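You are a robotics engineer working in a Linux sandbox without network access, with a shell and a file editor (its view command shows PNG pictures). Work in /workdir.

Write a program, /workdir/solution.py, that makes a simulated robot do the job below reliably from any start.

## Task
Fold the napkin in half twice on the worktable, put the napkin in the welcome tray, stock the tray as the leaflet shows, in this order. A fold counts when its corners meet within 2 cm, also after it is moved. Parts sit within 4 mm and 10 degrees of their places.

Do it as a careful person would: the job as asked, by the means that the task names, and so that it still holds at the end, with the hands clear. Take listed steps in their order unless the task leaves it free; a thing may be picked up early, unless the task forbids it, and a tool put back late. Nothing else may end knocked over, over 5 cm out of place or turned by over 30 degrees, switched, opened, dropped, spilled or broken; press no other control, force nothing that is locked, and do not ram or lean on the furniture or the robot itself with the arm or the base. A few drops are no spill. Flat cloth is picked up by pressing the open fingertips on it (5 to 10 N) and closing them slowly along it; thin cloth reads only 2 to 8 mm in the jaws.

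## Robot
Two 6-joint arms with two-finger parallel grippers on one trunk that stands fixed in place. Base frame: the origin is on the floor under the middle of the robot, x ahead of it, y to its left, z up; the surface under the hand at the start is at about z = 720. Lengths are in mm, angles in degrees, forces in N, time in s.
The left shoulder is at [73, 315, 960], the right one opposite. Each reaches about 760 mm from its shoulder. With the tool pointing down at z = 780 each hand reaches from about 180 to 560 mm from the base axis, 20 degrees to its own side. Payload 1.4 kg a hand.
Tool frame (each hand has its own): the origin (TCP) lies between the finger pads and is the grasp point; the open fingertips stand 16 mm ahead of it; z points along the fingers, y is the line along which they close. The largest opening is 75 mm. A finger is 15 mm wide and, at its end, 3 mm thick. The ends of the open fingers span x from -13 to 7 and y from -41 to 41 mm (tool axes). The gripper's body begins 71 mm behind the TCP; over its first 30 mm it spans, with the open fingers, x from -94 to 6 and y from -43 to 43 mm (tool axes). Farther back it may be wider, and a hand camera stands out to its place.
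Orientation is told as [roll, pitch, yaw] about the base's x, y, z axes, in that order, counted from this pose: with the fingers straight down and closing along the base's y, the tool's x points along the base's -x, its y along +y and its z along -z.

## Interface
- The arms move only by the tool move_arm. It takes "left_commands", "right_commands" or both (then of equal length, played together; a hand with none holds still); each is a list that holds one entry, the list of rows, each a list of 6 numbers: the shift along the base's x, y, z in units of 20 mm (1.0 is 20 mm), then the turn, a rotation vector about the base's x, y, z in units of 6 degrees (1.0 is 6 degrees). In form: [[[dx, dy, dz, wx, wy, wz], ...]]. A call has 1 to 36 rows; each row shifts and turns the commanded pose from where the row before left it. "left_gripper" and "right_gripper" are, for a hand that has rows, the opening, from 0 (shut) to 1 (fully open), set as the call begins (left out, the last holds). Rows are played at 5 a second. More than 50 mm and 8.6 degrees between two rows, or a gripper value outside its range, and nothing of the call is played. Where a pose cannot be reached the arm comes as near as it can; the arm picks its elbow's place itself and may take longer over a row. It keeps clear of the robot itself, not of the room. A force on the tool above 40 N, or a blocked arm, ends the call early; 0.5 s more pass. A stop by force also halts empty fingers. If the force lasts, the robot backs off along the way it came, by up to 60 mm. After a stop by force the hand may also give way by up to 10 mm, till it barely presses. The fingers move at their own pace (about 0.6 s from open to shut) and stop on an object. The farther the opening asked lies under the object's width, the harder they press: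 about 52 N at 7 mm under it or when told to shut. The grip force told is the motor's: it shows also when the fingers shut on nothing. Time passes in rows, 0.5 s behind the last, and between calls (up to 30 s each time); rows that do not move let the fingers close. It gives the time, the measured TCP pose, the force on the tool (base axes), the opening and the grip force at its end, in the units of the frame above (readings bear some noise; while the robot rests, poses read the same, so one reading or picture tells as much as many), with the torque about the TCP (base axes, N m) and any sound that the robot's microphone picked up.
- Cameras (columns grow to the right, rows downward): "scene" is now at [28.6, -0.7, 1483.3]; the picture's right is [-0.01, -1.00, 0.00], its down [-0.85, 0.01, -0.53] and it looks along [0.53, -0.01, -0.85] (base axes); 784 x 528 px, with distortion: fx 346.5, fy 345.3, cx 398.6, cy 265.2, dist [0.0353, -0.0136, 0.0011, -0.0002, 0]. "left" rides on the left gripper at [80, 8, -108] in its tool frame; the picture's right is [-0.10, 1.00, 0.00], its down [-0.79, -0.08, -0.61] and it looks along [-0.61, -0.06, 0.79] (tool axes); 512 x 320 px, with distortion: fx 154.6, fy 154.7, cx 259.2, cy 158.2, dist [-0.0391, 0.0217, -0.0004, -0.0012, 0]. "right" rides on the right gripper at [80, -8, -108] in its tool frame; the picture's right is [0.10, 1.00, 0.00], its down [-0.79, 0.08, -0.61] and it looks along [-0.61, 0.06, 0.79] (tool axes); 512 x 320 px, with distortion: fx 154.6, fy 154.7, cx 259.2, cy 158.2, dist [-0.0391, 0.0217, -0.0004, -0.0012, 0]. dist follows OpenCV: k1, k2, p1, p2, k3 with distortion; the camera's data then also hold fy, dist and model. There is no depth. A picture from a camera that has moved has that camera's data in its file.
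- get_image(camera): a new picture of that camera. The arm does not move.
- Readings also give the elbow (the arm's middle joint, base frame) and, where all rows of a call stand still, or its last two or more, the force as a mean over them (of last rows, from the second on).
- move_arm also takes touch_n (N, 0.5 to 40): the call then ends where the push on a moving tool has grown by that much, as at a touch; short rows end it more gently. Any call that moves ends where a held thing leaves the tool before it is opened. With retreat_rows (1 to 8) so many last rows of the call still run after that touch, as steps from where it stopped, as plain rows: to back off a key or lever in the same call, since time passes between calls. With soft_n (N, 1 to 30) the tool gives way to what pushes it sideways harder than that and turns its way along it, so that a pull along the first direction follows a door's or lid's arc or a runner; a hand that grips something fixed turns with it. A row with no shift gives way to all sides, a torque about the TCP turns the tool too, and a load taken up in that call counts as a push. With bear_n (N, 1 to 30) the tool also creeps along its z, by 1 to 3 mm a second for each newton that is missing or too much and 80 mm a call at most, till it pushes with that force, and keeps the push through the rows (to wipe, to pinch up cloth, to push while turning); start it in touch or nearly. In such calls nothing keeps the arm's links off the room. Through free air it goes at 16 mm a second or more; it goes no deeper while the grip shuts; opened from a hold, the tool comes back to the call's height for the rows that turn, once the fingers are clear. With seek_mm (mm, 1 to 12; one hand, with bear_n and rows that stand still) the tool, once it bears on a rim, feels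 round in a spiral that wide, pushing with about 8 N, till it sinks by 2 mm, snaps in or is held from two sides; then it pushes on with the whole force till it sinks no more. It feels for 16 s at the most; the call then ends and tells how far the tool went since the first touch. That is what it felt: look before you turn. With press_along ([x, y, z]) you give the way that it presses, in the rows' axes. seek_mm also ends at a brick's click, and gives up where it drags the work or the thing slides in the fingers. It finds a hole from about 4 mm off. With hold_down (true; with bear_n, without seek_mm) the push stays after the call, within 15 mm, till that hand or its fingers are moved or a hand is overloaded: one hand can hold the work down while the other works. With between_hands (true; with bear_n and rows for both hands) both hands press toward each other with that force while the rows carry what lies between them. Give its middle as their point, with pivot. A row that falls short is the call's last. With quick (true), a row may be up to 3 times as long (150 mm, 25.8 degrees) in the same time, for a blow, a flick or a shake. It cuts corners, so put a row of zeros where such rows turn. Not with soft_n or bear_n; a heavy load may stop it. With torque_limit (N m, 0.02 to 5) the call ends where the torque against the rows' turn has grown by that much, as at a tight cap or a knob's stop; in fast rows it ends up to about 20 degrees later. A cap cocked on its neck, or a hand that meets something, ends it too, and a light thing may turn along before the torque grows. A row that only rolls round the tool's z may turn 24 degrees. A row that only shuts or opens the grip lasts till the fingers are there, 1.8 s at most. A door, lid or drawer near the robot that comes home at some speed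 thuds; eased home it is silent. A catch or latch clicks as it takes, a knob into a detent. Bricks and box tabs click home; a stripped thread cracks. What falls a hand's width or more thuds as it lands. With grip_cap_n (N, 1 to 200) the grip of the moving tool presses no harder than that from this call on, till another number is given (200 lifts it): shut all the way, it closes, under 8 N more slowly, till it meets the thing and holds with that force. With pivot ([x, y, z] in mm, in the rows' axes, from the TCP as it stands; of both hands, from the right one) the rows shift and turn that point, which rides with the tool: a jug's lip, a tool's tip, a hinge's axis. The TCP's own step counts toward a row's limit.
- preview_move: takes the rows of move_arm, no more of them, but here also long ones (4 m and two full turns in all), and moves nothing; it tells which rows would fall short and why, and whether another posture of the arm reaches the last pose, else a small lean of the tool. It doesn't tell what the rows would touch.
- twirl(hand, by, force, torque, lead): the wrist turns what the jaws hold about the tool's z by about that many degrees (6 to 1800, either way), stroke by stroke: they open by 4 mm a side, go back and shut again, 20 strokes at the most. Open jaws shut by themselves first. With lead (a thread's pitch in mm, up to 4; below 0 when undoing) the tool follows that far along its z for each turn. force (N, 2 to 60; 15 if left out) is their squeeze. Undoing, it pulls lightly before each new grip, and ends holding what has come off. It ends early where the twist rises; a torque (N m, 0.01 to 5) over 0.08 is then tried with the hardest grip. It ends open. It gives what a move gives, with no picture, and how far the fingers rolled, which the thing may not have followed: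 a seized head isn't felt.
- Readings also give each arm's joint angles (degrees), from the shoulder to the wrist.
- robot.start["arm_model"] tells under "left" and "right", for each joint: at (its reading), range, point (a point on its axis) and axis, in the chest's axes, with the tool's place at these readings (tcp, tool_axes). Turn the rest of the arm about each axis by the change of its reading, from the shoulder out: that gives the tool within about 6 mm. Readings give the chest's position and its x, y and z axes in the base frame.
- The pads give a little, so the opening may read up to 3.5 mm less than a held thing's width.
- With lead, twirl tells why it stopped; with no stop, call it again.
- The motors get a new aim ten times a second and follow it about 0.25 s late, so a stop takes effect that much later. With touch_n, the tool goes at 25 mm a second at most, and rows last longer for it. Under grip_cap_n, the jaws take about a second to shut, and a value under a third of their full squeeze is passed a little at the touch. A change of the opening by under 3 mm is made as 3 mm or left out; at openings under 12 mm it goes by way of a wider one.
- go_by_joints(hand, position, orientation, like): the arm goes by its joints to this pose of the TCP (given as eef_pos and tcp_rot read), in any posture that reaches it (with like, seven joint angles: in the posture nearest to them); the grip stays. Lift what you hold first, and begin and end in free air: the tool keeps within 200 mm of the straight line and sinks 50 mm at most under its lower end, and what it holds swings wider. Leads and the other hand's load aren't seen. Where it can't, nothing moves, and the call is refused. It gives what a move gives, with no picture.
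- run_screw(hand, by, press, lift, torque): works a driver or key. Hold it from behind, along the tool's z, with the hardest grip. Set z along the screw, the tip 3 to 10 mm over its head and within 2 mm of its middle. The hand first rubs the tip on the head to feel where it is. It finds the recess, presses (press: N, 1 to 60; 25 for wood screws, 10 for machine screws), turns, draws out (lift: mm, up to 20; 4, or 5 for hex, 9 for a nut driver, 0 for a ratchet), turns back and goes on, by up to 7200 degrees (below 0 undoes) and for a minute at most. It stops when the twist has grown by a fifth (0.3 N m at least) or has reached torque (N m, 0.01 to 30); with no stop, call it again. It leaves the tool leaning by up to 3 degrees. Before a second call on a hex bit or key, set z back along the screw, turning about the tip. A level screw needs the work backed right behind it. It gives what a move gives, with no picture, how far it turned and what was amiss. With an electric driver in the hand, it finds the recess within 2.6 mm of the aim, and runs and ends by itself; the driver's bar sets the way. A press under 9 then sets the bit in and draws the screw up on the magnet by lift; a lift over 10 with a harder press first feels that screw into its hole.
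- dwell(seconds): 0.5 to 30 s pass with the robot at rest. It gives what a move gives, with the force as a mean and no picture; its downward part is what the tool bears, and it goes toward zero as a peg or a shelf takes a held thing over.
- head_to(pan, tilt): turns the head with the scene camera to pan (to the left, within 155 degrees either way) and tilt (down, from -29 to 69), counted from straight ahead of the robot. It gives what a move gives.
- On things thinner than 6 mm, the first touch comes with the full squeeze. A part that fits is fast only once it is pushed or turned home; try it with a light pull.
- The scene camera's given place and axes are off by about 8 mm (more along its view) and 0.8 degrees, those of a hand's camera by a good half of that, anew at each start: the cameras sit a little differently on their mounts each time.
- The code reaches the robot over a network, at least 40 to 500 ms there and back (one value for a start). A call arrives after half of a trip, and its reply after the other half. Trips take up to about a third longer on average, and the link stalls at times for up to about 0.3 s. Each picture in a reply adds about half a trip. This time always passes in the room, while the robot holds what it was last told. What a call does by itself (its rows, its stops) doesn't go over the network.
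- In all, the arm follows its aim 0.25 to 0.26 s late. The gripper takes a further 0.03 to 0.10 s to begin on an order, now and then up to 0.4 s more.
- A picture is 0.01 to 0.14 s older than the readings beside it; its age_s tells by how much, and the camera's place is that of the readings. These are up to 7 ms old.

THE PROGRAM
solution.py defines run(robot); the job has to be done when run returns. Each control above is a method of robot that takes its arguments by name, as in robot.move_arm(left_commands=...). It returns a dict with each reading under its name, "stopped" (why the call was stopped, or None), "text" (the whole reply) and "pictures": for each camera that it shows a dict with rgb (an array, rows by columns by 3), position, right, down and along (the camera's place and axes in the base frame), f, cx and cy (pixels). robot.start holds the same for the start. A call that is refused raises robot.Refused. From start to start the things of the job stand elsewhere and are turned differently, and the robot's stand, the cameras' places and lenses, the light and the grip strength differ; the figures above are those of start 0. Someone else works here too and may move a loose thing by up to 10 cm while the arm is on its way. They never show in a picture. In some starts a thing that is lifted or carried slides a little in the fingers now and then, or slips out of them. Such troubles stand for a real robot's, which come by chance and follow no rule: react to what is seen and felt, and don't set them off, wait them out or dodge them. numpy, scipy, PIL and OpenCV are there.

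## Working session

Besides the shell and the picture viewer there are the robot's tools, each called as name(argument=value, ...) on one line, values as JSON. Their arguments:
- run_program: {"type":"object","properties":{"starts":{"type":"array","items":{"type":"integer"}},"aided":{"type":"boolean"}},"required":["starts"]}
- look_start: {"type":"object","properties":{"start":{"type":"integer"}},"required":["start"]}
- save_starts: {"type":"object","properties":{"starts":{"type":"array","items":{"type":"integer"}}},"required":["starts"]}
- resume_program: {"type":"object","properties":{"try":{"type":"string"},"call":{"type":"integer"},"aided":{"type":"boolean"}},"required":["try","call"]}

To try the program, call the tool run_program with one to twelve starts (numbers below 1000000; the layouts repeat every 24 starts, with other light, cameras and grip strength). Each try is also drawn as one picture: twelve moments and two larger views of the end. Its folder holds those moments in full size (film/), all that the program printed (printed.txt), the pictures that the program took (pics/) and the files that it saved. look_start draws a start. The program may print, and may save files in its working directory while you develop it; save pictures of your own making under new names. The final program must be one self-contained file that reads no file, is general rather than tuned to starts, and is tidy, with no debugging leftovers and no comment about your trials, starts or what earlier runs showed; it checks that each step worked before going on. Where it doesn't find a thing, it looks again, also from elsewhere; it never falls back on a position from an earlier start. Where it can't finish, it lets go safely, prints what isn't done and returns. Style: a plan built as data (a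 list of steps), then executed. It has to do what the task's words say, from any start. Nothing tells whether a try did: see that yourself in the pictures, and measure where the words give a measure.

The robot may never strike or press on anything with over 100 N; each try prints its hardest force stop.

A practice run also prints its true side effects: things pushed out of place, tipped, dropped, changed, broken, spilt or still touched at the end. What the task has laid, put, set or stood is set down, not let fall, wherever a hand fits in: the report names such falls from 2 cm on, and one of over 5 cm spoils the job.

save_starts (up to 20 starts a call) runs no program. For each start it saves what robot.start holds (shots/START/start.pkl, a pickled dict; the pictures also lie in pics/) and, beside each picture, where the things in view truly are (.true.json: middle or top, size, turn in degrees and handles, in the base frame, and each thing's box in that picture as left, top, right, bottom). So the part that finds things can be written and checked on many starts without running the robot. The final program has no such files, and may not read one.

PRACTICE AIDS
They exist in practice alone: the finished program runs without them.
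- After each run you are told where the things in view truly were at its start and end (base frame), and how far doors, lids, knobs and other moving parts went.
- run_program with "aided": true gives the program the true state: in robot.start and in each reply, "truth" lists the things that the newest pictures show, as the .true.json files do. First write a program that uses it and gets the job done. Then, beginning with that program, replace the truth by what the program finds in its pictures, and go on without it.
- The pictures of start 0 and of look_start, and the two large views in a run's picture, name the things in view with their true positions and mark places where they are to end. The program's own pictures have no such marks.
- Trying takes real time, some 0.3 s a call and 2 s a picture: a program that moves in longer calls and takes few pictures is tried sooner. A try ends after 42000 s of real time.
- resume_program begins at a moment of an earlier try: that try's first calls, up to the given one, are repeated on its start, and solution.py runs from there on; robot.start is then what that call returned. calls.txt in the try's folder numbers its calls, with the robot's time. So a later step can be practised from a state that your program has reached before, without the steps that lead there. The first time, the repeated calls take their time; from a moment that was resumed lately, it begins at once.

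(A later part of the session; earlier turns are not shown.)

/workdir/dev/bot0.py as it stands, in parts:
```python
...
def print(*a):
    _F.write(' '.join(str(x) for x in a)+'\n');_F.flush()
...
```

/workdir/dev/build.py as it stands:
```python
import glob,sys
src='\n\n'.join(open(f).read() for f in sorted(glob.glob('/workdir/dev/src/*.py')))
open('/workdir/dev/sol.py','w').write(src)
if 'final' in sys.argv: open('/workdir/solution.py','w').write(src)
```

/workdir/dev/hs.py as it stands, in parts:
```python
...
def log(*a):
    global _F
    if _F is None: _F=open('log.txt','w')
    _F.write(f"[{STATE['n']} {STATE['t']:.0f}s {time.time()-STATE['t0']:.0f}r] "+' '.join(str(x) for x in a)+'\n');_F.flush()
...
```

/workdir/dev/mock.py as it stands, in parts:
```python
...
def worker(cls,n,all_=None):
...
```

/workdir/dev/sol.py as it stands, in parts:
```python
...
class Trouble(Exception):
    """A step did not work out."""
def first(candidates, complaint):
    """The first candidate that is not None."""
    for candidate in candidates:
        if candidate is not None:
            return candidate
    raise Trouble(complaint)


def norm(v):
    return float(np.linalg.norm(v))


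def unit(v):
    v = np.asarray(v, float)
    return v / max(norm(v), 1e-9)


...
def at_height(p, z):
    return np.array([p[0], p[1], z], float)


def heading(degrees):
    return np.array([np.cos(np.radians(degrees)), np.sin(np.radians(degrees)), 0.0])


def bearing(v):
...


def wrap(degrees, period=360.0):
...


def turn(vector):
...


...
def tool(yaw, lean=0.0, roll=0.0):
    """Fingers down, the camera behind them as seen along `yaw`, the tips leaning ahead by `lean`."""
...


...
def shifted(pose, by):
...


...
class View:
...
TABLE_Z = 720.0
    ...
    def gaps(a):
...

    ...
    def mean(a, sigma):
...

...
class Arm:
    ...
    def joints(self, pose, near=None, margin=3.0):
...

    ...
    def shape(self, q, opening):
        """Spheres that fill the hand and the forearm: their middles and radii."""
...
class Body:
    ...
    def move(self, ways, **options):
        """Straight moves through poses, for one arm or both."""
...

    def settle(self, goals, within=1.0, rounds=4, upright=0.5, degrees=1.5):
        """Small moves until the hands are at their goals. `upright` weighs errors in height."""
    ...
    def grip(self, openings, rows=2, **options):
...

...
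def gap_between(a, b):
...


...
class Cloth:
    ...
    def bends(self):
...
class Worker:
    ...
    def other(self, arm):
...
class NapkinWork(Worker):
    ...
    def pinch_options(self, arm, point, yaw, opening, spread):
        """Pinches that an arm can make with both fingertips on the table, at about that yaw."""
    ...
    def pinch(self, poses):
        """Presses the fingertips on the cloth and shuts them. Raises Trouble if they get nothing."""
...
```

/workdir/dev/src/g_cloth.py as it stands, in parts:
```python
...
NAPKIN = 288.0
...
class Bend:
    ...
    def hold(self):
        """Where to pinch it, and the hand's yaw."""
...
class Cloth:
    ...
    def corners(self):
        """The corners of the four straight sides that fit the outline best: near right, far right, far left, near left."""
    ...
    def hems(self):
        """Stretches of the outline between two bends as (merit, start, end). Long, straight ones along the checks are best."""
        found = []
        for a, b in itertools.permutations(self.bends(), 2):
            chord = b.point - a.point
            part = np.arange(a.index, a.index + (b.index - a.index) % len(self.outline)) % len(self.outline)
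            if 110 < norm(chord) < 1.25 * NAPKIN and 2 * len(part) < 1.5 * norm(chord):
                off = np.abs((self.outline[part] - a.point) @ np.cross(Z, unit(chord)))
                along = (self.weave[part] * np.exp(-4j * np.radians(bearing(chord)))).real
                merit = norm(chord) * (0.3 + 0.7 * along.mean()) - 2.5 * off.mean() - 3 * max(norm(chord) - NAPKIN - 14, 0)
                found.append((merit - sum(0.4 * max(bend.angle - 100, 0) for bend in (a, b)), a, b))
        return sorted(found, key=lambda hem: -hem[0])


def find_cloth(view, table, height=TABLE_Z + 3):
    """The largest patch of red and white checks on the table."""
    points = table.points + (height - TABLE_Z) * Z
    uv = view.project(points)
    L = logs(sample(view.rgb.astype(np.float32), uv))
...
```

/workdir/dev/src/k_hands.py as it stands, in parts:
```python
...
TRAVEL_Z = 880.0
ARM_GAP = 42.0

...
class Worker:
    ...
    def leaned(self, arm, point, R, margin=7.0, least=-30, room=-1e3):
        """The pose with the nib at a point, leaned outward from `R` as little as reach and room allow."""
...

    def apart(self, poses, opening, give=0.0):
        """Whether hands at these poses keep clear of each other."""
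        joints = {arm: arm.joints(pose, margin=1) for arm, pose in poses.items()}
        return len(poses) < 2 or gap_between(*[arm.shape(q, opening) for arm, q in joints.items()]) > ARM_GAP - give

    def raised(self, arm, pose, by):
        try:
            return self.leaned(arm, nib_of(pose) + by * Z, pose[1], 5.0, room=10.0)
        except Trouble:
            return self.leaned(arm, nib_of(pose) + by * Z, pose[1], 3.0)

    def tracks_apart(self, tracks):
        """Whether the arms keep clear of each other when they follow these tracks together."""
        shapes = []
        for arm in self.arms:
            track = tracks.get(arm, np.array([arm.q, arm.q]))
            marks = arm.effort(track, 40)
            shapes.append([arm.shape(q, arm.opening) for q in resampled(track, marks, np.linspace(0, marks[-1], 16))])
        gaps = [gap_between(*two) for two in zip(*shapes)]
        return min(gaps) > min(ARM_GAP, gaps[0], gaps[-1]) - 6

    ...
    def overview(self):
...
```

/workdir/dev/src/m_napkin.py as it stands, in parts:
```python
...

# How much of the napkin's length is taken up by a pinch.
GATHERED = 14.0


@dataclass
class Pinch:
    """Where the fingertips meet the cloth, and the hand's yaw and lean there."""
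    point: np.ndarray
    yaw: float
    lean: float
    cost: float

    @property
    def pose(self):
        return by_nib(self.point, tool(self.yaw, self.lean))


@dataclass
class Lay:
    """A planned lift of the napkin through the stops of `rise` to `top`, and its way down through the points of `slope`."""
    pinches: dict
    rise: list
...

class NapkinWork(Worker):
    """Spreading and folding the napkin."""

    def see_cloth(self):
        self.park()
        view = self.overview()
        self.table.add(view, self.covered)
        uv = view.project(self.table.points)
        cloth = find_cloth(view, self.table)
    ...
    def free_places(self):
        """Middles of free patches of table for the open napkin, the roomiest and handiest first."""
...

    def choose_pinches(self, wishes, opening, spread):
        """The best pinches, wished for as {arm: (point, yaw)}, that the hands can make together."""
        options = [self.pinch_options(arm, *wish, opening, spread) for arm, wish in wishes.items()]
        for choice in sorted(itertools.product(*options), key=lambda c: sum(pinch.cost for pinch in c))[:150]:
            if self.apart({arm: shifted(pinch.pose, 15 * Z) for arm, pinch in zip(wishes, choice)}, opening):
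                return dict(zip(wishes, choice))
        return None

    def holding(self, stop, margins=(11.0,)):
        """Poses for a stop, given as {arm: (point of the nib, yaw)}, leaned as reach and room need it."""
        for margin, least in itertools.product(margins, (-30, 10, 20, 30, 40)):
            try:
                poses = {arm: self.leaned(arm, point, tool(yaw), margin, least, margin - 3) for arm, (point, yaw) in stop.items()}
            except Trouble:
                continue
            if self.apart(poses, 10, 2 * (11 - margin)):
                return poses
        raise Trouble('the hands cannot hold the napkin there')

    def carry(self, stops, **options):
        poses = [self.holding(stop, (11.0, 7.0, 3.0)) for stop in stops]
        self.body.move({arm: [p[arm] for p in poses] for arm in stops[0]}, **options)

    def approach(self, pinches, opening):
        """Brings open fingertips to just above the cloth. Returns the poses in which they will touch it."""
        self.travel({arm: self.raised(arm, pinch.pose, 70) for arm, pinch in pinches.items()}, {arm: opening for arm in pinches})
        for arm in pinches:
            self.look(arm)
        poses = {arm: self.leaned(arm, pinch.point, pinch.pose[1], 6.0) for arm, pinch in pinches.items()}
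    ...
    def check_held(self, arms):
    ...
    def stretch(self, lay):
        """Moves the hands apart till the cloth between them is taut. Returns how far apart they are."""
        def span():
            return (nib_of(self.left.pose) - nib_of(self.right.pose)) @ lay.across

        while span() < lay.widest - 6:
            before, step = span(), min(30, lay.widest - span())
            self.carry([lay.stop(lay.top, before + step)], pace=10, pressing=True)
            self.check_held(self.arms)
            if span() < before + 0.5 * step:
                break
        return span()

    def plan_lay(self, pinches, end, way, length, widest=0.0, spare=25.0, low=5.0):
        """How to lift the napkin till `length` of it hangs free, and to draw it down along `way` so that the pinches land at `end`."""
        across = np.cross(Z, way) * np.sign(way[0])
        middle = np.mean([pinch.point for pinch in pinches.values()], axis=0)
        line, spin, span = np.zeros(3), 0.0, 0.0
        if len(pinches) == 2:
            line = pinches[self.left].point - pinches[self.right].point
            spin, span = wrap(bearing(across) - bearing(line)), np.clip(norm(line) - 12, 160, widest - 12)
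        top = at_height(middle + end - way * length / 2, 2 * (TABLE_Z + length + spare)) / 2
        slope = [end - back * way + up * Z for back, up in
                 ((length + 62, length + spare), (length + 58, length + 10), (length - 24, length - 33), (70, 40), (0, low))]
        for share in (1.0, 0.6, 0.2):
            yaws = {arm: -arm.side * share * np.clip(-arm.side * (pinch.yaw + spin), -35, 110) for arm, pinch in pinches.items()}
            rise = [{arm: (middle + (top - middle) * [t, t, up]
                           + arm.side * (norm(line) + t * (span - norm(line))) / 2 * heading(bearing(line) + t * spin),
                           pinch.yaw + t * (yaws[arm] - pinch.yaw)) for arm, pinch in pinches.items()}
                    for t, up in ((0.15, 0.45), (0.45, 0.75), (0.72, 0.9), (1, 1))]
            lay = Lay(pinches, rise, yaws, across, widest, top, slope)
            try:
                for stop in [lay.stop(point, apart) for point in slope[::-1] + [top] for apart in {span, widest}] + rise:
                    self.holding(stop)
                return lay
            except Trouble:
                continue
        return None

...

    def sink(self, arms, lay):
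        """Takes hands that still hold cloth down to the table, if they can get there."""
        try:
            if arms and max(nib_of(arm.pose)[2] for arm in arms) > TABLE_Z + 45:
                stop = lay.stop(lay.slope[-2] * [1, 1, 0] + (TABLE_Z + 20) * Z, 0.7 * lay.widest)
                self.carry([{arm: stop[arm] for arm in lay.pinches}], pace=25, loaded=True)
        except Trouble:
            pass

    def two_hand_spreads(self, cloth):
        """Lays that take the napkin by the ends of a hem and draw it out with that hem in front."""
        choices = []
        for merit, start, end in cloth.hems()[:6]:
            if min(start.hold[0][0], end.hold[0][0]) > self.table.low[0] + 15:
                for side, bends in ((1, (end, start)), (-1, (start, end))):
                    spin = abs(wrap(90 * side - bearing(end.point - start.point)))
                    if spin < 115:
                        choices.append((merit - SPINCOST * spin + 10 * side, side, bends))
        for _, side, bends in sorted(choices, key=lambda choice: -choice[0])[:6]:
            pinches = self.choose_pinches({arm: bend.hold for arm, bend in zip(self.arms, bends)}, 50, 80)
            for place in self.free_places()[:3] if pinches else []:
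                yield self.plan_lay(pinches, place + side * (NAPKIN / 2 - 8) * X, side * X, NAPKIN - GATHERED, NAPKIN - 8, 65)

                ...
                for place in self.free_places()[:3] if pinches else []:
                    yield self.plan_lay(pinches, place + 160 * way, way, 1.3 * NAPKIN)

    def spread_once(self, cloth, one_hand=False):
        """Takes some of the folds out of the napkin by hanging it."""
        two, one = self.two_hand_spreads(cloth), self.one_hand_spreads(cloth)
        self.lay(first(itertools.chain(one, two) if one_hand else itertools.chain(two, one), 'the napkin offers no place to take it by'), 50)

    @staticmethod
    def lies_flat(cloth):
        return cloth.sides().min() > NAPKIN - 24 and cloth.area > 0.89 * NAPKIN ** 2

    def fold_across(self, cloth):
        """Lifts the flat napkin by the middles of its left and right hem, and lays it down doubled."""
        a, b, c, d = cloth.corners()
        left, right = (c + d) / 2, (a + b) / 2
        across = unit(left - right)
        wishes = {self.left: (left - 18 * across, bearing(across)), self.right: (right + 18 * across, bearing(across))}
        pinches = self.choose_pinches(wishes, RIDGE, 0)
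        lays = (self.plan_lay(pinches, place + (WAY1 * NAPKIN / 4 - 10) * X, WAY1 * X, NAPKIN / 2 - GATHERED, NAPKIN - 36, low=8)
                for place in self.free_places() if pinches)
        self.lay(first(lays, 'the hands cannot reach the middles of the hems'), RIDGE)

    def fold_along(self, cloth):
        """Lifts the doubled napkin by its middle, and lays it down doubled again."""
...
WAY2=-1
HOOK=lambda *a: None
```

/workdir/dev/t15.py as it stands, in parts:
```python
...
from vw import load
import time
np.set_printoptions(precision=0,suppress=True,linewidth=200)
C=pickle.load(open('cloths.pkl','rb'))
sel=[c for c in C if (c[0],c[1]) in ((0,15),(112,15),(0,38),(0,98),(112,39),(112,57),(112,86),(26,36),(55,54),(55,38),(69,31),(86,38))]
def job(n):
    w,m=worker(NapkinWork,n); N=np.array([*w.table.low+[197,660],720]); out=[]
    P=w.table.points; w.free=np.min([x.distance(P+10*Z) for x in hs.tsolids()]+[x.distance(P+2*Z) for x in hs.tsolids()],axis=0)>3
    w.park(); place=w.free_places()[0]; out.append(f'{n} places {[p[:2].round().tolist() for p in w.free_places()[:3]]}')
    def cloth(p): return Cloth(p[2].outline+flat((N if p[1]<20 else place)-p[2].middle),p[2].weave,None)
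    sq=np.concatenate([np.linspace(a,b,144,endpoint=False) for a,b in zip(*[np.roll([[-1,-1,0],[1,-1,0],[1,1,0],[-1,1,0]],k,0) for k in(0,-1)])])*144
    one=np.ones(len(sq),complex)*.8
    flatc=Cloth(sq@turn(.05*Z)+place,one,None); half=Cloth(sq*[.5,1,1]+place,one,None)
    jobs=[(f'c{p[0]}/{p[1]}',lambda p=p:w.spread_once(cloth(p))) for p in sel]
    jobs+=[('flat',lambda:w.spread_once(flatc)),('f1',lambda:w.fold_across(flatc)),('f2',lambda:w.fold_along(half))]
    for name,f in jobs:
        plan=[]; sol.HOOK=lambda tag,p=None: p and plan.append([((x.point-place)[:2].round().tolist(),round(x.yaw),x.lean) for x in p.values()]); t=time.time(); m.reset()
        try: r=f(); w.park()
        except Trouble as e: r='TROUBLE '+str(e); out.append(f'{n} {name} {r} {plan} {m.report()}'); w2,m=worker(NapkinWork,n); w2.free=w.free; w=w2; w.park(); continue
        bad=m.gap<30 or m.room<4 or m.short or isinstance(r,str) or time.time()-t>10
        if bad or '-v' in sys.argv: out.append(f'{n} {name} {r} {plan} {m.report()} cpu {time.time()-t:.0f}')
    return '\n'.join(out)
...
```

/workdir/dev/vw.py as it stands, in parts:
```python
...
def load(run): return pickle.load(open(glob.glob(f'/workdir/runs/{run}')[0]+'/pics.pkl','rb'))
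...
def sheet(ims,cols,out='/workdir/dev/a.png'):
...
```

View /workdir/dev/a.png

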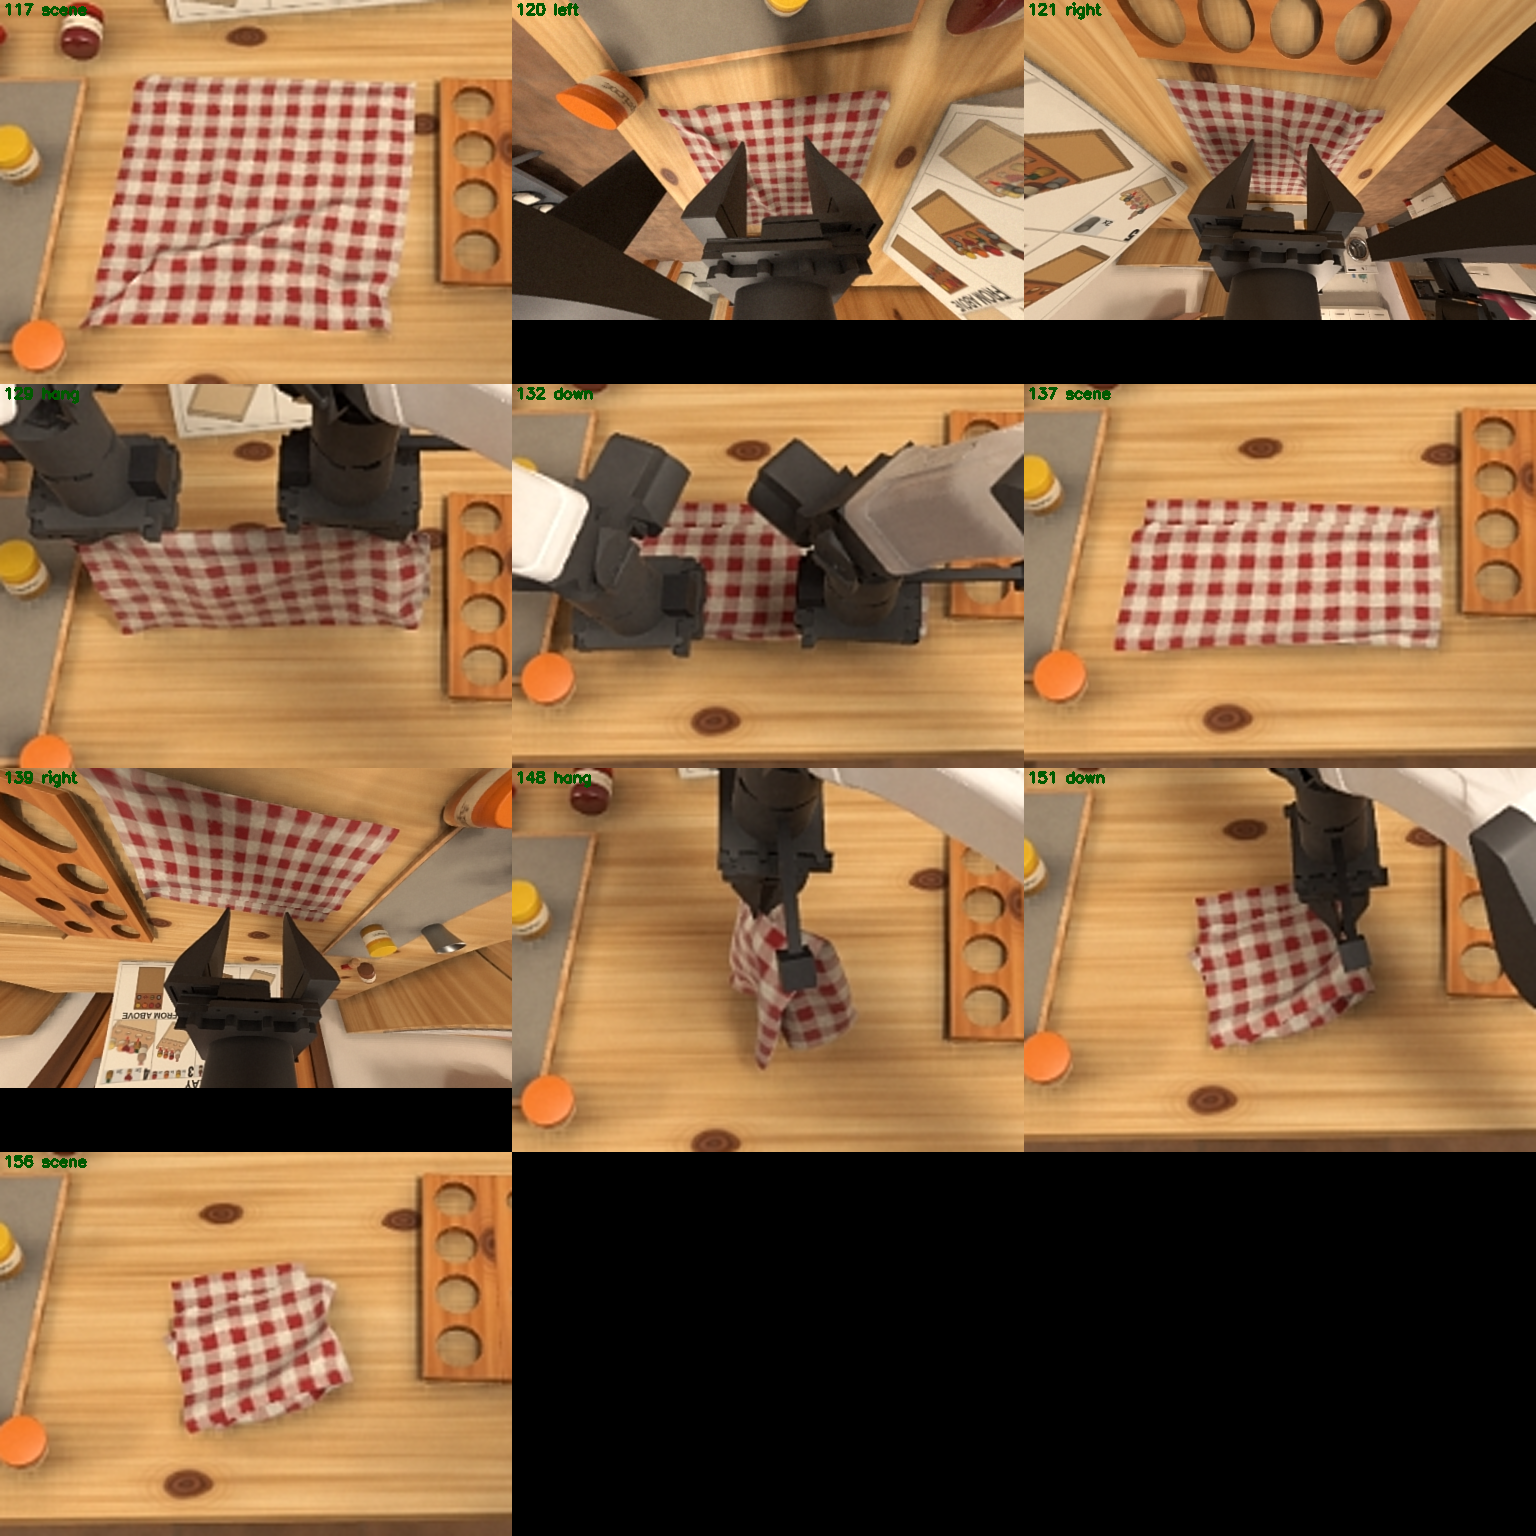

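```bash
cd /workdir/dev; cat > t20.py <<'E'
from vw import *
ims=[]
for r,n in (('017_start26',38),('017_start165',87),('017_start51',48),('017_start77',134),('017_start0',70),('017_start108',64)):
    P=[p for p in load(r) if p['n']>n and p['tag'] in('left','right')][0]
    ims.append(cv2.resize(P['view'].rgb[20:220,110:400],None,fx=2.2,fy=2.2,interpolation=cv2.INTER_CUBIC))
sheet(ims,3)
E
python t20.py
```

```text
(no output)
```

View /workdir/dev/a.png

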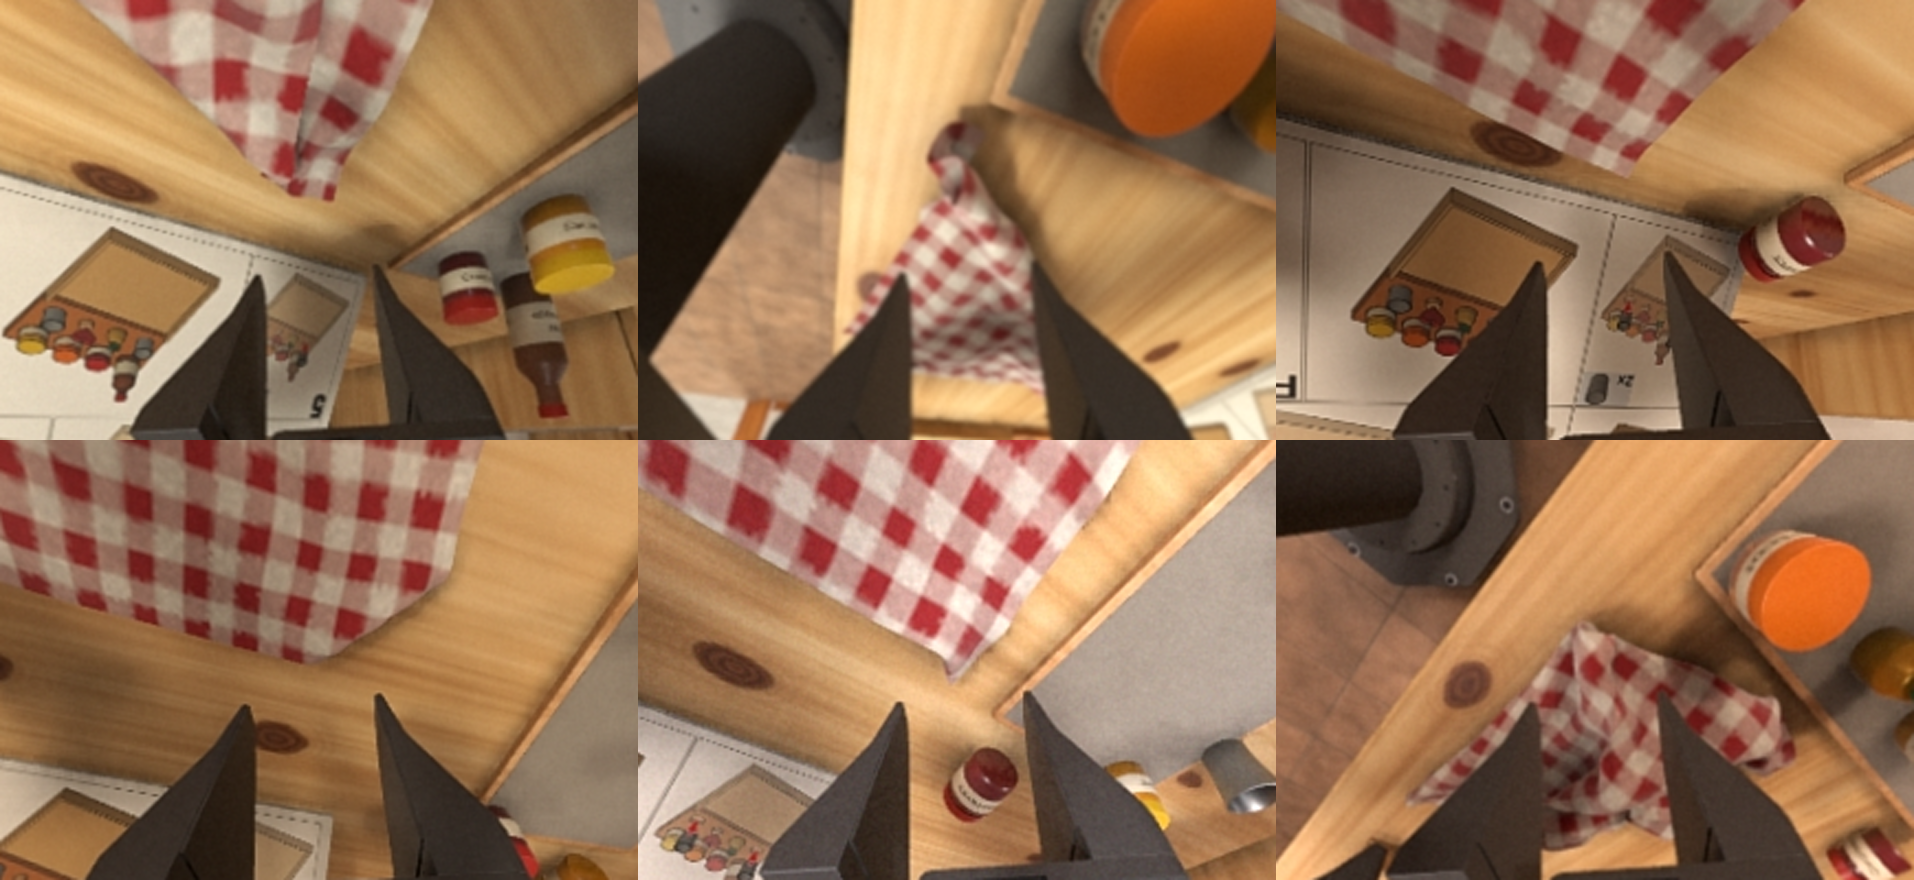

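```bash
cd /workdir/dev
for r in 017_start136 016_start26 016_start86 016_start112 017_start77 017_start26; do grep -m1 PLAN ../runs/$r/log.txt;  grep -m1 NAP ../runs/$r/log.txt; done; python - <<'E'
from vw import *
np.set_printoptions(precision=0,suppress=True,linewidth=200)
for s,n,c in pickle.load(open('cloths.pkl','rb')):
    if n==15:
        print(s,[((b.point-c.middle)[:2].round().tolist(),round(b.angle)) for b in c.bends()],[(c.outline[(c.outline@heading(a)).argmax()]-c.middle)[:2] for a in (30,-30)])
E
```

```text
[15 27s 33r] PLAN [(array([460.,  79., 720.]), 28, 0), (array([444., -24., 720.]), 123, 45)]
[15 27s 32r] NAP  780.0 0.2 [[412, 38, 720], [453, -40, 725], [351, 6, 721], [414, 132, 721]]
[15 30s 36r] PLAN [(array([558., 131., 720.]), 13, 10), (array([537.,  32., 720.]), 64, 40)]
[15 30s 34r] NAP  780.0 0.2 [[512, 88, 720], [553, 10, 725], [451, 56, 721], [514, 182, 721]]
[15 27s 55r] PLAN [(array([458., 128., 720.]), 30, 0), (array([442.,  29., 720.]), 119, 45)]
[15 27s 36r] NAP  780.0 0.2 [[412, 88, 720], [453, 10, 725], [351, 56, 721], [414, 182, 721]]
[15 31s 42r] PLAN [(array([457.,  75., 720.]), 28, 0), (array([440., -21., 720.]), 121, 45)]
[15 31s 40r] NAP  780.0 0.2 [[412, 38, 720], [453, -40, 725], [351, 6, 721], [414, 132, 721]]
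[15 27s 37r] PLAN [(array([463., 125., 720.]), -98, 30), (array([510.,   4., 720.]), 10, 15)]
[15 27s 34r] NAP  780.0 0.2 [[462, 38, 720], [503, -40, 725], [401, 6, 721], [464, 132, 721]]
[15 30s 42r] PLAN [(array([514., 177., 720.]), -88, 30), (array([559.,  58., 720.]), 2, 35)]
[15 30s 40r] NAP  780.0 0.2 [[512, 88, 720], [553, 10, 725], [451, 56, 721], [514, 182, 721]]
0 [([-56.0, -47.0], 149), ([-17.0, -81.0], 135), ([37.0, -79.0], 124), ([62.0, -40.0], 133), ([60.0, 44.0], 115), ([0.0, 102.0], 91), ([-70.0, 6.0], 130)] [array([60., 48.]), array([ 64., -38.])]
112 [([-55.0, -45.0], 155), ([-15.0, -83.0], 132), ([37.0, -78.0], 127), ([60.0, -43.0], 136), ([61.0, 45.0], 107), ([1.0, 103.0], 87), ([-70.0, 7.0], 127)] [array([60., 48.]), array([ 43., -76.])]
140 [([-56.0, -43.0], 152), ([-14.0, -85.0], 127), ([35.0, -76.0], 142), ([63.0, -41.0], 122), ([62.0, 42.0], 108), ([0.0, 104.0], 87), ([-69.0, 9.0], 127)] [array([61., 45.]), array([ 64., -41.])]
26 [([-53.0, -52.0], 148), ([-19.0, -80.0], 140), ([31.0, -81.0], 127), ([61.0, -38.0], 135), ([63.0, 44.0], 107), ([-1.0, 101.0], 96), ([-70.0, -0.0], 133)] [array([61., 47.]), array([ 64., -38.])]
55 [([-54.0, -46.0], 151), ([-14.0, -86.0], 128), ([41.0, -75.0], 126), ([57.0, -38.0], 155), ([63.0, 37.0], 114), ([0.0, 103.0], 88), ([-69.0, 5.0], 126)] [array([62., 44.]), array([ 48., -59.])]
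69 [([-53.0, -51.0], 146), ([-18.0, -79.0], 142), ([35.0, -82.0], 118), ([60.0, -43.0], 133), ([63.0, 45.0], 105), ([1.0, 100.0], 96), ([-68.0, -3.0], 138)] [array([61., 47.]), array([ 53., -56.])]
8 [([-56.0, -42.0], 152), ([-16.0, -85.0], 124), ([41.0, -73.0], 136), ([61.0, -44.0], 131), ([61.0, 40.0], 116), ([0.0, 103.0], 88), ([-31.0, 71.0], 159), ([-69.0, 4.0], 131)] [array([59., 48.]), array([ 55., -54.])]
86 [([-55.0, -46.0], 156), ([-18.0, -79.0], 140), ([37.0, -79.0], 121), ([60.0, -42.0], 138), ([62.0, 47.0], 105), ([1.0, 102.0], 91), ([-70.0, 2.0], 130)] [array([59., 50.]), array([ 42., -76.])]
```

```bash
cd /workdir/dev; cat > t21.py <<'E'
from mock import *
np.set_printoptions(precision=0,suppress=True,linewidth=200)
for n in (14,7):
  w,m=worker(NapkinWork,n); near=w.table.low[0]; yc={14:0,7:-170}[n]
  for side in (-1,1):
    for far in w.arms:
        pts={far:np.array([near+60+144-16,yc+side*130,720.]),w.other(far):np.array([near+60+16,yc+side*130,720.])}
        wish={far:bearing([-1,-side]),w.other(far):bearing([1,-side])}
        O={a:w.pinch_options(a,pts[a],wish[a],40,90) for a in w.arms}
        S={a:[a.shape(a.joints(shifted(p.pose,8*Z),margin=1),40) for p in O[a]] for a in w.arms}
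        R=[(gap_between(sl,sr),abs(wrap(l.yaw-wish[w.left],180)),abs(wrap(r.yaw-wish[w.right],180)),l,r) for l,sl in zip(O[w.left],S[w.left]) for r,sr in zip(O[w.right],S[w.right])]
        out=[]
        for lim in (11,31,46):
            c=[x for x in R if max(x[1],x[2])<lim]
            if c: g,_,_,l,r=max(c,key=lambda x:x[0]); out.append(f'<{lim}: gap {g:.0f} L({l.yaw:.0f},{l.lean}) R({r.yaw:.0f},{r.lean})')
        print(n,'side',side,'far',far.name,*out)
E
python t21.py
```

```text
14 side -1 far left <11: gap 27 L(-45,15) R(55,45) <31: gap 29 L(-75,45) R(55,45) <46: gap 30 L(-85,35) R(55,45)
14 side -1 far right <11: gap -7 L(-125,15) R(-35,15) <31: gap 21 L(-115,15) R(105,30) <46: gap 25 L(-95,15) R(-55,0)
14 side 1 far left <11: gap -7 L(35,15) R(125,15) <31: gap 42 L(-115,45) R(125,0) <46: gap 42 L(-115,45) R(125,0)
14 side 1 far right <11: gap 27 L(-55,45) R(45,15) <31: gap 29 L(-55,45) R(75,45) <46: gap 30 L(-55,45) R(85,45)
7 side -1 far left
7 side -1 far right
7 side 1 far left <11: gap -44 L(35,35) R(-35,45) <31: gap 44 L(-105,25) R(-15,45) <46: gap 49 L(-95,25) R(-5,45)
7 side 1 far right <11: gap 36 L(-35,45) R(55,10) <31: gap 46 L(-15,45) R(75,35) <46: gap 50 L(-5,45) R(65,10)
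```

```bash
cd /workdir/dev; python - <<'E'
s=open('src/m_napkin.py').read()
# Lay
a=s.index("@dataclass\nclass Lay"); b=s.index("class NapkinWork")
s=s[:a]+'''@dataclass
class Lay:
    """A planned lift of the napkin through the stops of `rise`, and its way down through the points of `slope`.

    A stop gives, for each hand, the point of its nib and its orientation. `across` points from the right hand to the left.
    """
    pinches: dict
    rise: list
    across: np.ndarray
    widest: float
    slope: list

    def stop(self, middle, span):
        return {arm: (middle + arm.side * span / 2 * self.across, R) for arm, (_, R) in self.rise[-1].items()}


'''+s[b:]
a=s.index("    def choose_pinches"); b=s.index("    def carry")
s=s[:a]+'''    def choose_pinches(self, wishes, opening, spread):
        """The best pinches, wished for as {arm: (point, yaw)}, that the hands can make together."""
        options = [[(pinch, arm.shape(arm.joints(shifted(pinch.pose, 8 * Z), margin=1), opening))
                    for pinch in self.pinch_options(arm, *wish, opening, spread)] for arm, wish in wishes.items()]
        best, least = None, np.inf
        for choice in sorted(itertools.product(*options), key=lambda c: sum(pinch.cost for pinch, _ in c)):
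            pinches, shapes = zip(*choice)
            cost = sum(pinch.cost for pinch in pinches)
            if cost > least:
                break
            gap = gap_between(*shapes) if len(shapes) > 1 else np.inf
            cost += 0.4 * max(ARM_GAP + 20 - gap, 0)
            if gap > ARM_GAP and cost < least:
                best, least = dict(zip(wishes, pinches)), cost
        return best

    def holding(self, stop, margins=(11.0,)):
        """Poses for a stop, leaned as reach and room need it."""
        for margin, gap, least in itertools.product(margins, (ARM_GAP + 16, ARM_GAP), (-30, 10, 20, 30, 40)):
            try:
                poses = {arm: self.leaned(arm, point, R, margin, least, margin - 5) for arm, (point, R) in stop.items()}
            except Trouble:
                continue
            if self.gap(poses, 5) > gap - 11 + margin:
                return poses
        raise Trouble('the hands cannot hold the napkin there')

'''+s[b:]
s=s.replace("self.carry([lay.stop(lay.top, before + step)], pace=10, pressing=True)","self.carry([lay.stop(top, before + step)], pace=10, pressing=True)")
s=s.replace("        while span() < lay.widest - 6:\n            before, step = span(), min(30, lay.widest - span())","        top = np.mean([point for point, _ in lay.rise[-1].values()], axis=0)\n        while span() < lay.widest - 6:\n            before, step = span(), min(lay.widest / 9, lay.widest - span())")
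a=s.index("    def plan_lay"); b=s.index("    def sink")
s=s[:a]+'''    def plan_lay(self, pinches, slope, across=None, widest=0.0):
        """How to lift the napkin and draw it down a slope. With `across` the hands end up abreast along it; else they do not turn."""
        middle = np.mean([pinch.point for pinch in pinches.values()], axis=0)
        top = at_height((middle + slope[0]) / 2, slope[0][2])
        line = sum(arm.side * (pinch.point - middle) for arm, pinch in pinches.items())
        spin = wrap(bearing(across) - bearing(line)) if widest and across is not None else 0.0
        span = widest and np.clip(norm(line) - 14, min(160, widest - 26), widest - 12)
        for share in (1.0, 0.6, 0.2) if across is not None else (None,):
            rise = [{} for _ in range(4)]
            for arm, pinch in pinches.items():
                yaw, lean = pinch.yaw, pinch.lean
                if share:
                    yaw, lean = -arm.side * share * np.clip(-arm.side * (pinch.yaw + spin), -35, 110), 0
                for stop, t, up in zip(rise, (0.15, 0.45, 0.72, 1), (0.45, 0.75, 0.9, 1)):
                    aside = arm.side * (norm(line) + t * (span - norm(line))) / 2 * heading(bearing(line) + t * spin)
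                    stop[arm] = (middle + (top - middle) * [t, t, up] + aside,
                                 tool(pinch.yaw + t * (yaw - pinch.yaw), pinch.lean + t * (lean - pinch.lean)))
            lay = Lay(pinches, rise, heading(bearing(line) + spin), widest, slope)
            try:
                for stop in [lay.stop(point, apart) for point in slope[::-1] + [top] for apart in {span, widest}] + rise:
                    self.holding(stop)
                return lay
            except Trouble:
                continue
        return None

    def lay(self, lay, opening, finish=None):
        HOOK('plan', lay.pinches)
        poses = self.approach(lay.pinches, opening)
        try:
            self.pinch(poses)
            self.carry(lay.rise, pace=25)
            self.check_held(poses)
            span = self.stretch(lay) - 4 if lay.widest else 0
            HOOK('hang')
            self.carry([lay.stop(point, span) for point in lay.slope[:2]], pace=25, rest=3, loaded=True)
            self.carry([lay.stop(point, span) for point in lay.slope[2:]], pace=22, loaded=True)
            HOOK('down')
            if finish:
                finish(lay, span)
        except Trouble:
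            self.sink([arm for arm in poses if 0.6 < arm.opening < 16], lay)
            raise
        finally:
            self.let_go(poses)

'''+s[b:]
s=s.replace("stop = lay.stop(lay.slope[-2] * [1, 1, 0] + (TABLE_Z + 20) * Z, 0.7 * lay.widest)\n                self.carry([{arm: stop[arm] for arm in lay.pinches}], pace=25, loaded=True)","self.carry([lay.stop(at_height(lay.slope[-1], TABLE_Z + 20), 0.85 * lay.widest)], pace=25, loaded=True)")
a=s.index("    def two_hand_spreads"); b=s.index("    def spread_once")
s=s[:a]+'''    def slope_to(self, end, way, length):
        """A slope that starts as far back as there is room, so that the cloth trails behind the hands."""
        room = end[0] - max(self.table.low[0] - 45, 185) if way[0] > 0 else self.table.low[0] + 345 - end[0]
        start = end - way * min(room / abs(way[0]), 1.4 * length)
        return [start + (length + 60) * Z, start + (length + 15) * Z, (start + end) / 2 + (length / 2 + 10) * Z, end + 5 * Z]

    def two_hand_spreads(self, cloth):
        """Lays that take the napkin by the ends of a hem and draw it out with that hem in front."""
        choices = []
        for merit, start, end in cloth.hems()[:6] if cloth.area > 0.3 * NAPKIN ** 2 else cloth.far_sides():
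            if min(start.hold[0][0], end.hold[0][0]) > self.table.low[0] + 15:
                for side, bends in ((1, (end, start)), (-1, (start, end))):
                    spin = abs(wrap(90 * side - bearing(end.point - start.point)))
                    if spin < 125:
                        choices.append((merit - 0.2 * spin + 25 * side, side, bends))
        for _, side, bends in sorted(choices, key=lambda choice: -choice[0])[:6]:
            pinches = self.choose_pinches({arm: bend.hold for arm, bend in zip(self.arms, bends)}, 50, 80)
            for place in self.free_places()[:3] if pinches else []:
                slope = self.slope_to(place + side * (NAPKIN / 2 - 8) * X, side * X, HANGING)
                yield self.plan_lay(pinches, slope, Y, NAPKIN - 8)

    def one_hand_spreads(self, cloth):
        """Lays that take the napkin by its sharpest tip and draw it out along the diagonal."""
        bends = [bend for bend in cloth.bends() if bend.hold[0][0] > self.table.low[0] + 15]
        for bend in sorted(bends, key=lambda bend: bend.angle - 0.3 * norm(bend.point - cloth.middle))[:4]:
            for arm in sorted(self.arms, key=lambda arm: -arm.side * bend.point[1]):
                pinches = self.choose_pinches({arm: bend.hold}, 50, 80)
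                way = heading(45 * arm.side)
                for place in self.free_places()[:3] if pinches else []:
                    yield self.plan_lay(pinches, self.slope_to(place + 160 * way, way, 1.15 * NAPKIN), Y)

'''+s[b:]
s=s[:s.index("    def fold_across")]+"HOOK=lambda *a: None\n"
s=s.replace("# How much of the napkin's length is taken up by a pinch.\nGATHERED = 14.0","# How much of the napkin hangs under the fingers that hold two corners.\nHANGING = NAPKIN - 14")
open('src/m_napkin.py','w').write(s)
k=open('src/k_hands.py').read()
a=k.index("    def apart"); b=k.index("    def raised")
k=k[:a]+'''    @staticmethod
    def gap(poses, opening):
        """How far hands at these poses are from each other."""
        shapes = [arm.shape(arm.joints(pose, margin=1), opening) for arm, pose in poses.items()]
        return gap_between(*shapes) if len(shapes) > 1 else np.inf

'''+k[b:]
k=k.replace("ARM_GAP = 42.0","ARM_GAP = 25.0").replace("min(ARM_GAP, gaps[0], gaps[-1]) - 6","min(ARM_GAP + 18, gaps[0], gaps[-1]) - 6")
open('src/k_hands.py','w').write(k)
g=open('src/g_cloth.py').read()
g=g.replace('''        return sorted(found, key=lambda hem: -hem[0])
''','''        return sorted(found, key=lambda hem: -hem[0])

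    def far_sides(self):
        """For a heap: pairs of bends, far enough apart for two hands, as (merit, right, left). The farthest are best."""
        return [(2 * (a.point[0] + b.point[0]), a, b) for a, b in itertools.permutations(self.bends(), 2)
                if b.point[1] - a.point[1] > 105]
''')
open('src/g_cloth.py','w').write(g)
E
python build.py
cat > foldx.py <<'E'
from hs import *
class FW(NapkinWork):
    OPEN=40; UNPINCH=True; INSET=19
    def fold_plans(s,C,sides):
        """C corners ccw from near right; side i runs C[i]->C[i+1]"""
        found=[]
        for i in sides:
            a,b=C[i],C[(i+1)%4]; u=unit(b-a); way=np.cross(Z,u)
            ends=[(a,unit(way+u)),(b,unit(way-u))]
            for order in (ends,ends[::-1]):
                if abs(u[1])>.7 and order[0][0][1]<order[1][0][1]: continue
                p=s.choose_pinches({arm:(c+s.INSET*d,bearing(d)) for arm,(c,d) in zip(s.arms,order)},s.OPEN,30)
                if p: found.append((sum(x.cost for x in p.values())+.4*max(45-s.gap({k:x.pose for k,x in p.items()},s.OPEN),0),p,way,[c for c,d in order],norm(b-a)))
        for _,p,way,cs,width in sorted(found,key=lambda f:f[0]):
            mid=np.mean([x.point for x in p.values()],axis=0)
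            for shift in (30,60,0):
                end=mid+shift*way; start=end-110*way
                if start[0]<max(s.table.low[0]-45,185): start=start+way*(max(s.table.low[0]-45,185)-start[0])/max(way[0],.5)
                turn_=end+170*way+130*Z
                lay=s.plan_lay(p,[start+(HANGING+30)*Z,start+(HANGING+15)*Z,turn_],None,(NAPKIN-12) if width>200 else NAPKIN/2-12)
                if lay: yield lay,way,cs
    def bottom(s,way):
        s.overview(); STATE['pics'][-1]['tag']='mid'
        return s.true_bottom()
    def fold(s,C,sides):
        lay,way,cs=first(s.fold_plans(C,sides),'no fold plan')
        s.before(cs)
        offs={arm:lay.pinches[arm].point-c for arm,c in zip(s.arms,cs)}
        def finish(lay,span):
            def aim():
                B=s.bottom(way); B=B if (B[0]-B[1])@lay.across>0 else B[::-1]
                R=turn(np.radians(wrap(bearing(B[0]-B[1])-bearing(lay.across)))*Z)
                T={arm:b+R@offs[arm] for arm,b in zip(s.arms,B)}; mid=(T[s.left]+T[s.right])/2; d=T[s.left]-T[s.right]
                log('  aim',B,'span',span,norm(d))
                return lambda back,up:{arm:(mid+arm.side*unit(d)*min(norm(d),span+4)/2+back*(R@way)+up*Z,R@lay.rise[-1][arm][1]) for arm in s.arms}
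            at=aim(); s.carry([at(118,118),at(55,58)],pace=18,loaded=True)
            at=aim(); s.carry([at(20,28),at(0,12)],pace=10,loaded=True)
            goal={arm:s.leaned(arm,*pr,6.) for arm,pr in at(0,10).items()}; s.body.settle(goal,within=1.5,rounds=2); sol.HOOK('over')
            if s.UNPINCH:
                s.body.move({arm:[shifted(g,-16*Z)] for arm,g in goal.items()},pace=8,pressing=True); s.body.grip({a:s.OPEN for a in s.arms},rows=4)
        s.lay(lay,s.OPEN,finish)
    def let_go(s,arms,opening=30): super().let_go(arms,max(opening,min(a.opening for a in arms)))
E
python - <<'E'
s=open('/workdir/dev/t15.py').read()
s=s.replace("import time\n","import time\nfrom foldx import FW\nFW.before=lambda s,cs:setattr(s,'cs',np.array(cs))\nFW.bottom=lambda s,way:s.cs+30*way\nimport foldx; foldx.log=lambda *a:None\n").replace("worker(NapkinWork,n)","worker(FW,n)")
s=s.replace("w.fold_across(flatc)","w.fold(flatc.corners(),[3])").replace("w.fold_along(half)","w.fold(half.corners()-40*X,[0,2])").replace("m.gap<30","m.gap<20")
s=s.replace("((0,15),(112,15),(0,38),(0,98),(112,39),(112,57),(112,86),(26,36),(55,54),(55,38),(69,31),(86,38))","((0,15),(55,15),(0,38),(0,98),(112,39),(112,57),(26,36),(86,38))")
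open('/workdir/dev/t15.py','w').write(s)
E
time python t15.py 0 14 -v
```

```text
0 places [[442.0, 46.0], [442.0, 36.0], [442.0, 26.0]]
0 c0/15 None [[([62.0, 31.0], 16, 5), ([44.0, -72.0], 60, 35)]] gap 27 ['spread_once', 'lay', 'pinch', 'move'] room 21  j3 29 short 0 t 51 cpu 2
0 c0/38 None [[([61.0, 150.0], 73, 0), ([-140.0, -13.0], -1, 0)]] gap 57  room 12  j3 35 short 0 t 90 cpu 2
0 c0/98 None [[([121.0, 97.0], 33, 10), ([83.0, -145.0], -53, 5)]] gap 65  room 9  j3 30 short 0 t 130 cpu 2
0 c112/39 None [[([100.0, -143.0], -59, 35), ([-137.0, -70.0], 47, 30)]] gap 53  room 19  j3 31 short 0 t 177 cpu 2
0 c112/57 None [[([113.0, -8.0], -8, 20), ([-71.0, -138.0], 55, 15)]] gap 57  room 24  j3 32 short 0 t 224 cpu 2
0 c26/36 None [[([-98.0, 106.0], -33, 0), ([-39.0, -139.0], 68, 0)]] gap 54  room 37  j3 40 short 0 t 264 cpu 2
0 c55/15 None [[([63.0, 26.0], -113, 45), ([46.0, -69.0], -39, 0)]] gap 33  room 12  j3 24 short 0 t 314 cpu 2
0 c86/38 None [[([-61.0, 118.0], -45, 0), ([-37.0, -134.0], 68, 0)]] gap 50  room 41  j3 36 short 0 t 355 cpu 2
0 flat None [[([137.0, 124.0], 42, 15), ([124.0, -137.0], -48, 25)]] gap 46  room 25  j3 19 short 0 t 395 cpu 2
0 f1 None [[([-124.0, 137.0], -48, 0), ([-137.0, -124.0], 42, 0)]] gap 64  room 43  j3 45 short 0 t 440 cpu 1
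0 f2 None [[([19.0, -131.0], -55, 20), ([-99.0, -131.0], 15, 45)]] gap 23 ['lay', 'approach', 'travel'] room 6  j3 38 short 0 t 492 cpu 6
14 places [[392.0, 16.0], [392.0, 6.0], [392.0, 0.0]]
14 c0/15 None [[([62.0, 111.0], 26, 0), ([44.0, 8.0], 110, 45)]] gap 37  room 47  j3 35 short 0 t 55 cpu 2
14 c0/38 None [[([61.0, 150.0], -107, 15), ([-140.0, -13.0], -1, -15)]] gap 69  room 10  j3 41 short 0 t 98 cpu 2
14 c0/98 None [[([121.0, 97.0], 33, 0), ([83.0, -145.0], -53, 0)]] gap 86  room 20  j3 33 short 0 t 138 cpu 2
14 c112/39 None [[([100.0, -143.0], -59, 30), ([-137.0, -70.0], 67, 30)]] gap 47  room 8  j3 29 short 0 t 185 cpu 2
14 c112/57 None [[([113.0, -8.0], -8, 15), ([-71.0, -138.0], 55, 15)]] gap 61  room 47  j3 35 short 0 t 231 cpu 2
14 c26/36 None [[([-98.0, 106.0], -33, 0), ([-39.0, -139.0], 68, 0)]] gap 54  room 6  j3 36 short 0 t 272 cpu 2
14 c55/15 None [[([63.0, 106.0], 27, 0), ([46.0, 11.0], 111, 45)]] gap 30 ['spread_once', 'lay', 'approach', 'travel'] room 47  j3 35 short 0 t 322 cpu 2
14 c86/38 None [[([-61.0, 118.0], -45, 0), ([-37.0, -134.0], 68, 0)]] gap 50  room 10  j3 36 short 0 t 363 cpu 2
14 flat None [[([137.0, 124.0], 42, 0), ([124.0, -137.0], -48, 0)]] gap 98  room 31  j3 32 short 0 t 402 cpu 1
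14 f1 None [[([-124.0, 137.0], -48, 0), ([-137.0, -124.0], 42, -5)]] gap 59  room 9  j3 55 short 0 t 446 cpu 1
14 f2 None [[([19.0, -131.0], -45, 15), ([-99.0, -131.0], 55, 45)]] gap 25 ['lay', 'approach', 'travel'] room 12  j3 26 short 0 t 496 cpu 3
real	0m27.231s
user	0m47.938s
sys	0m0.304s
```

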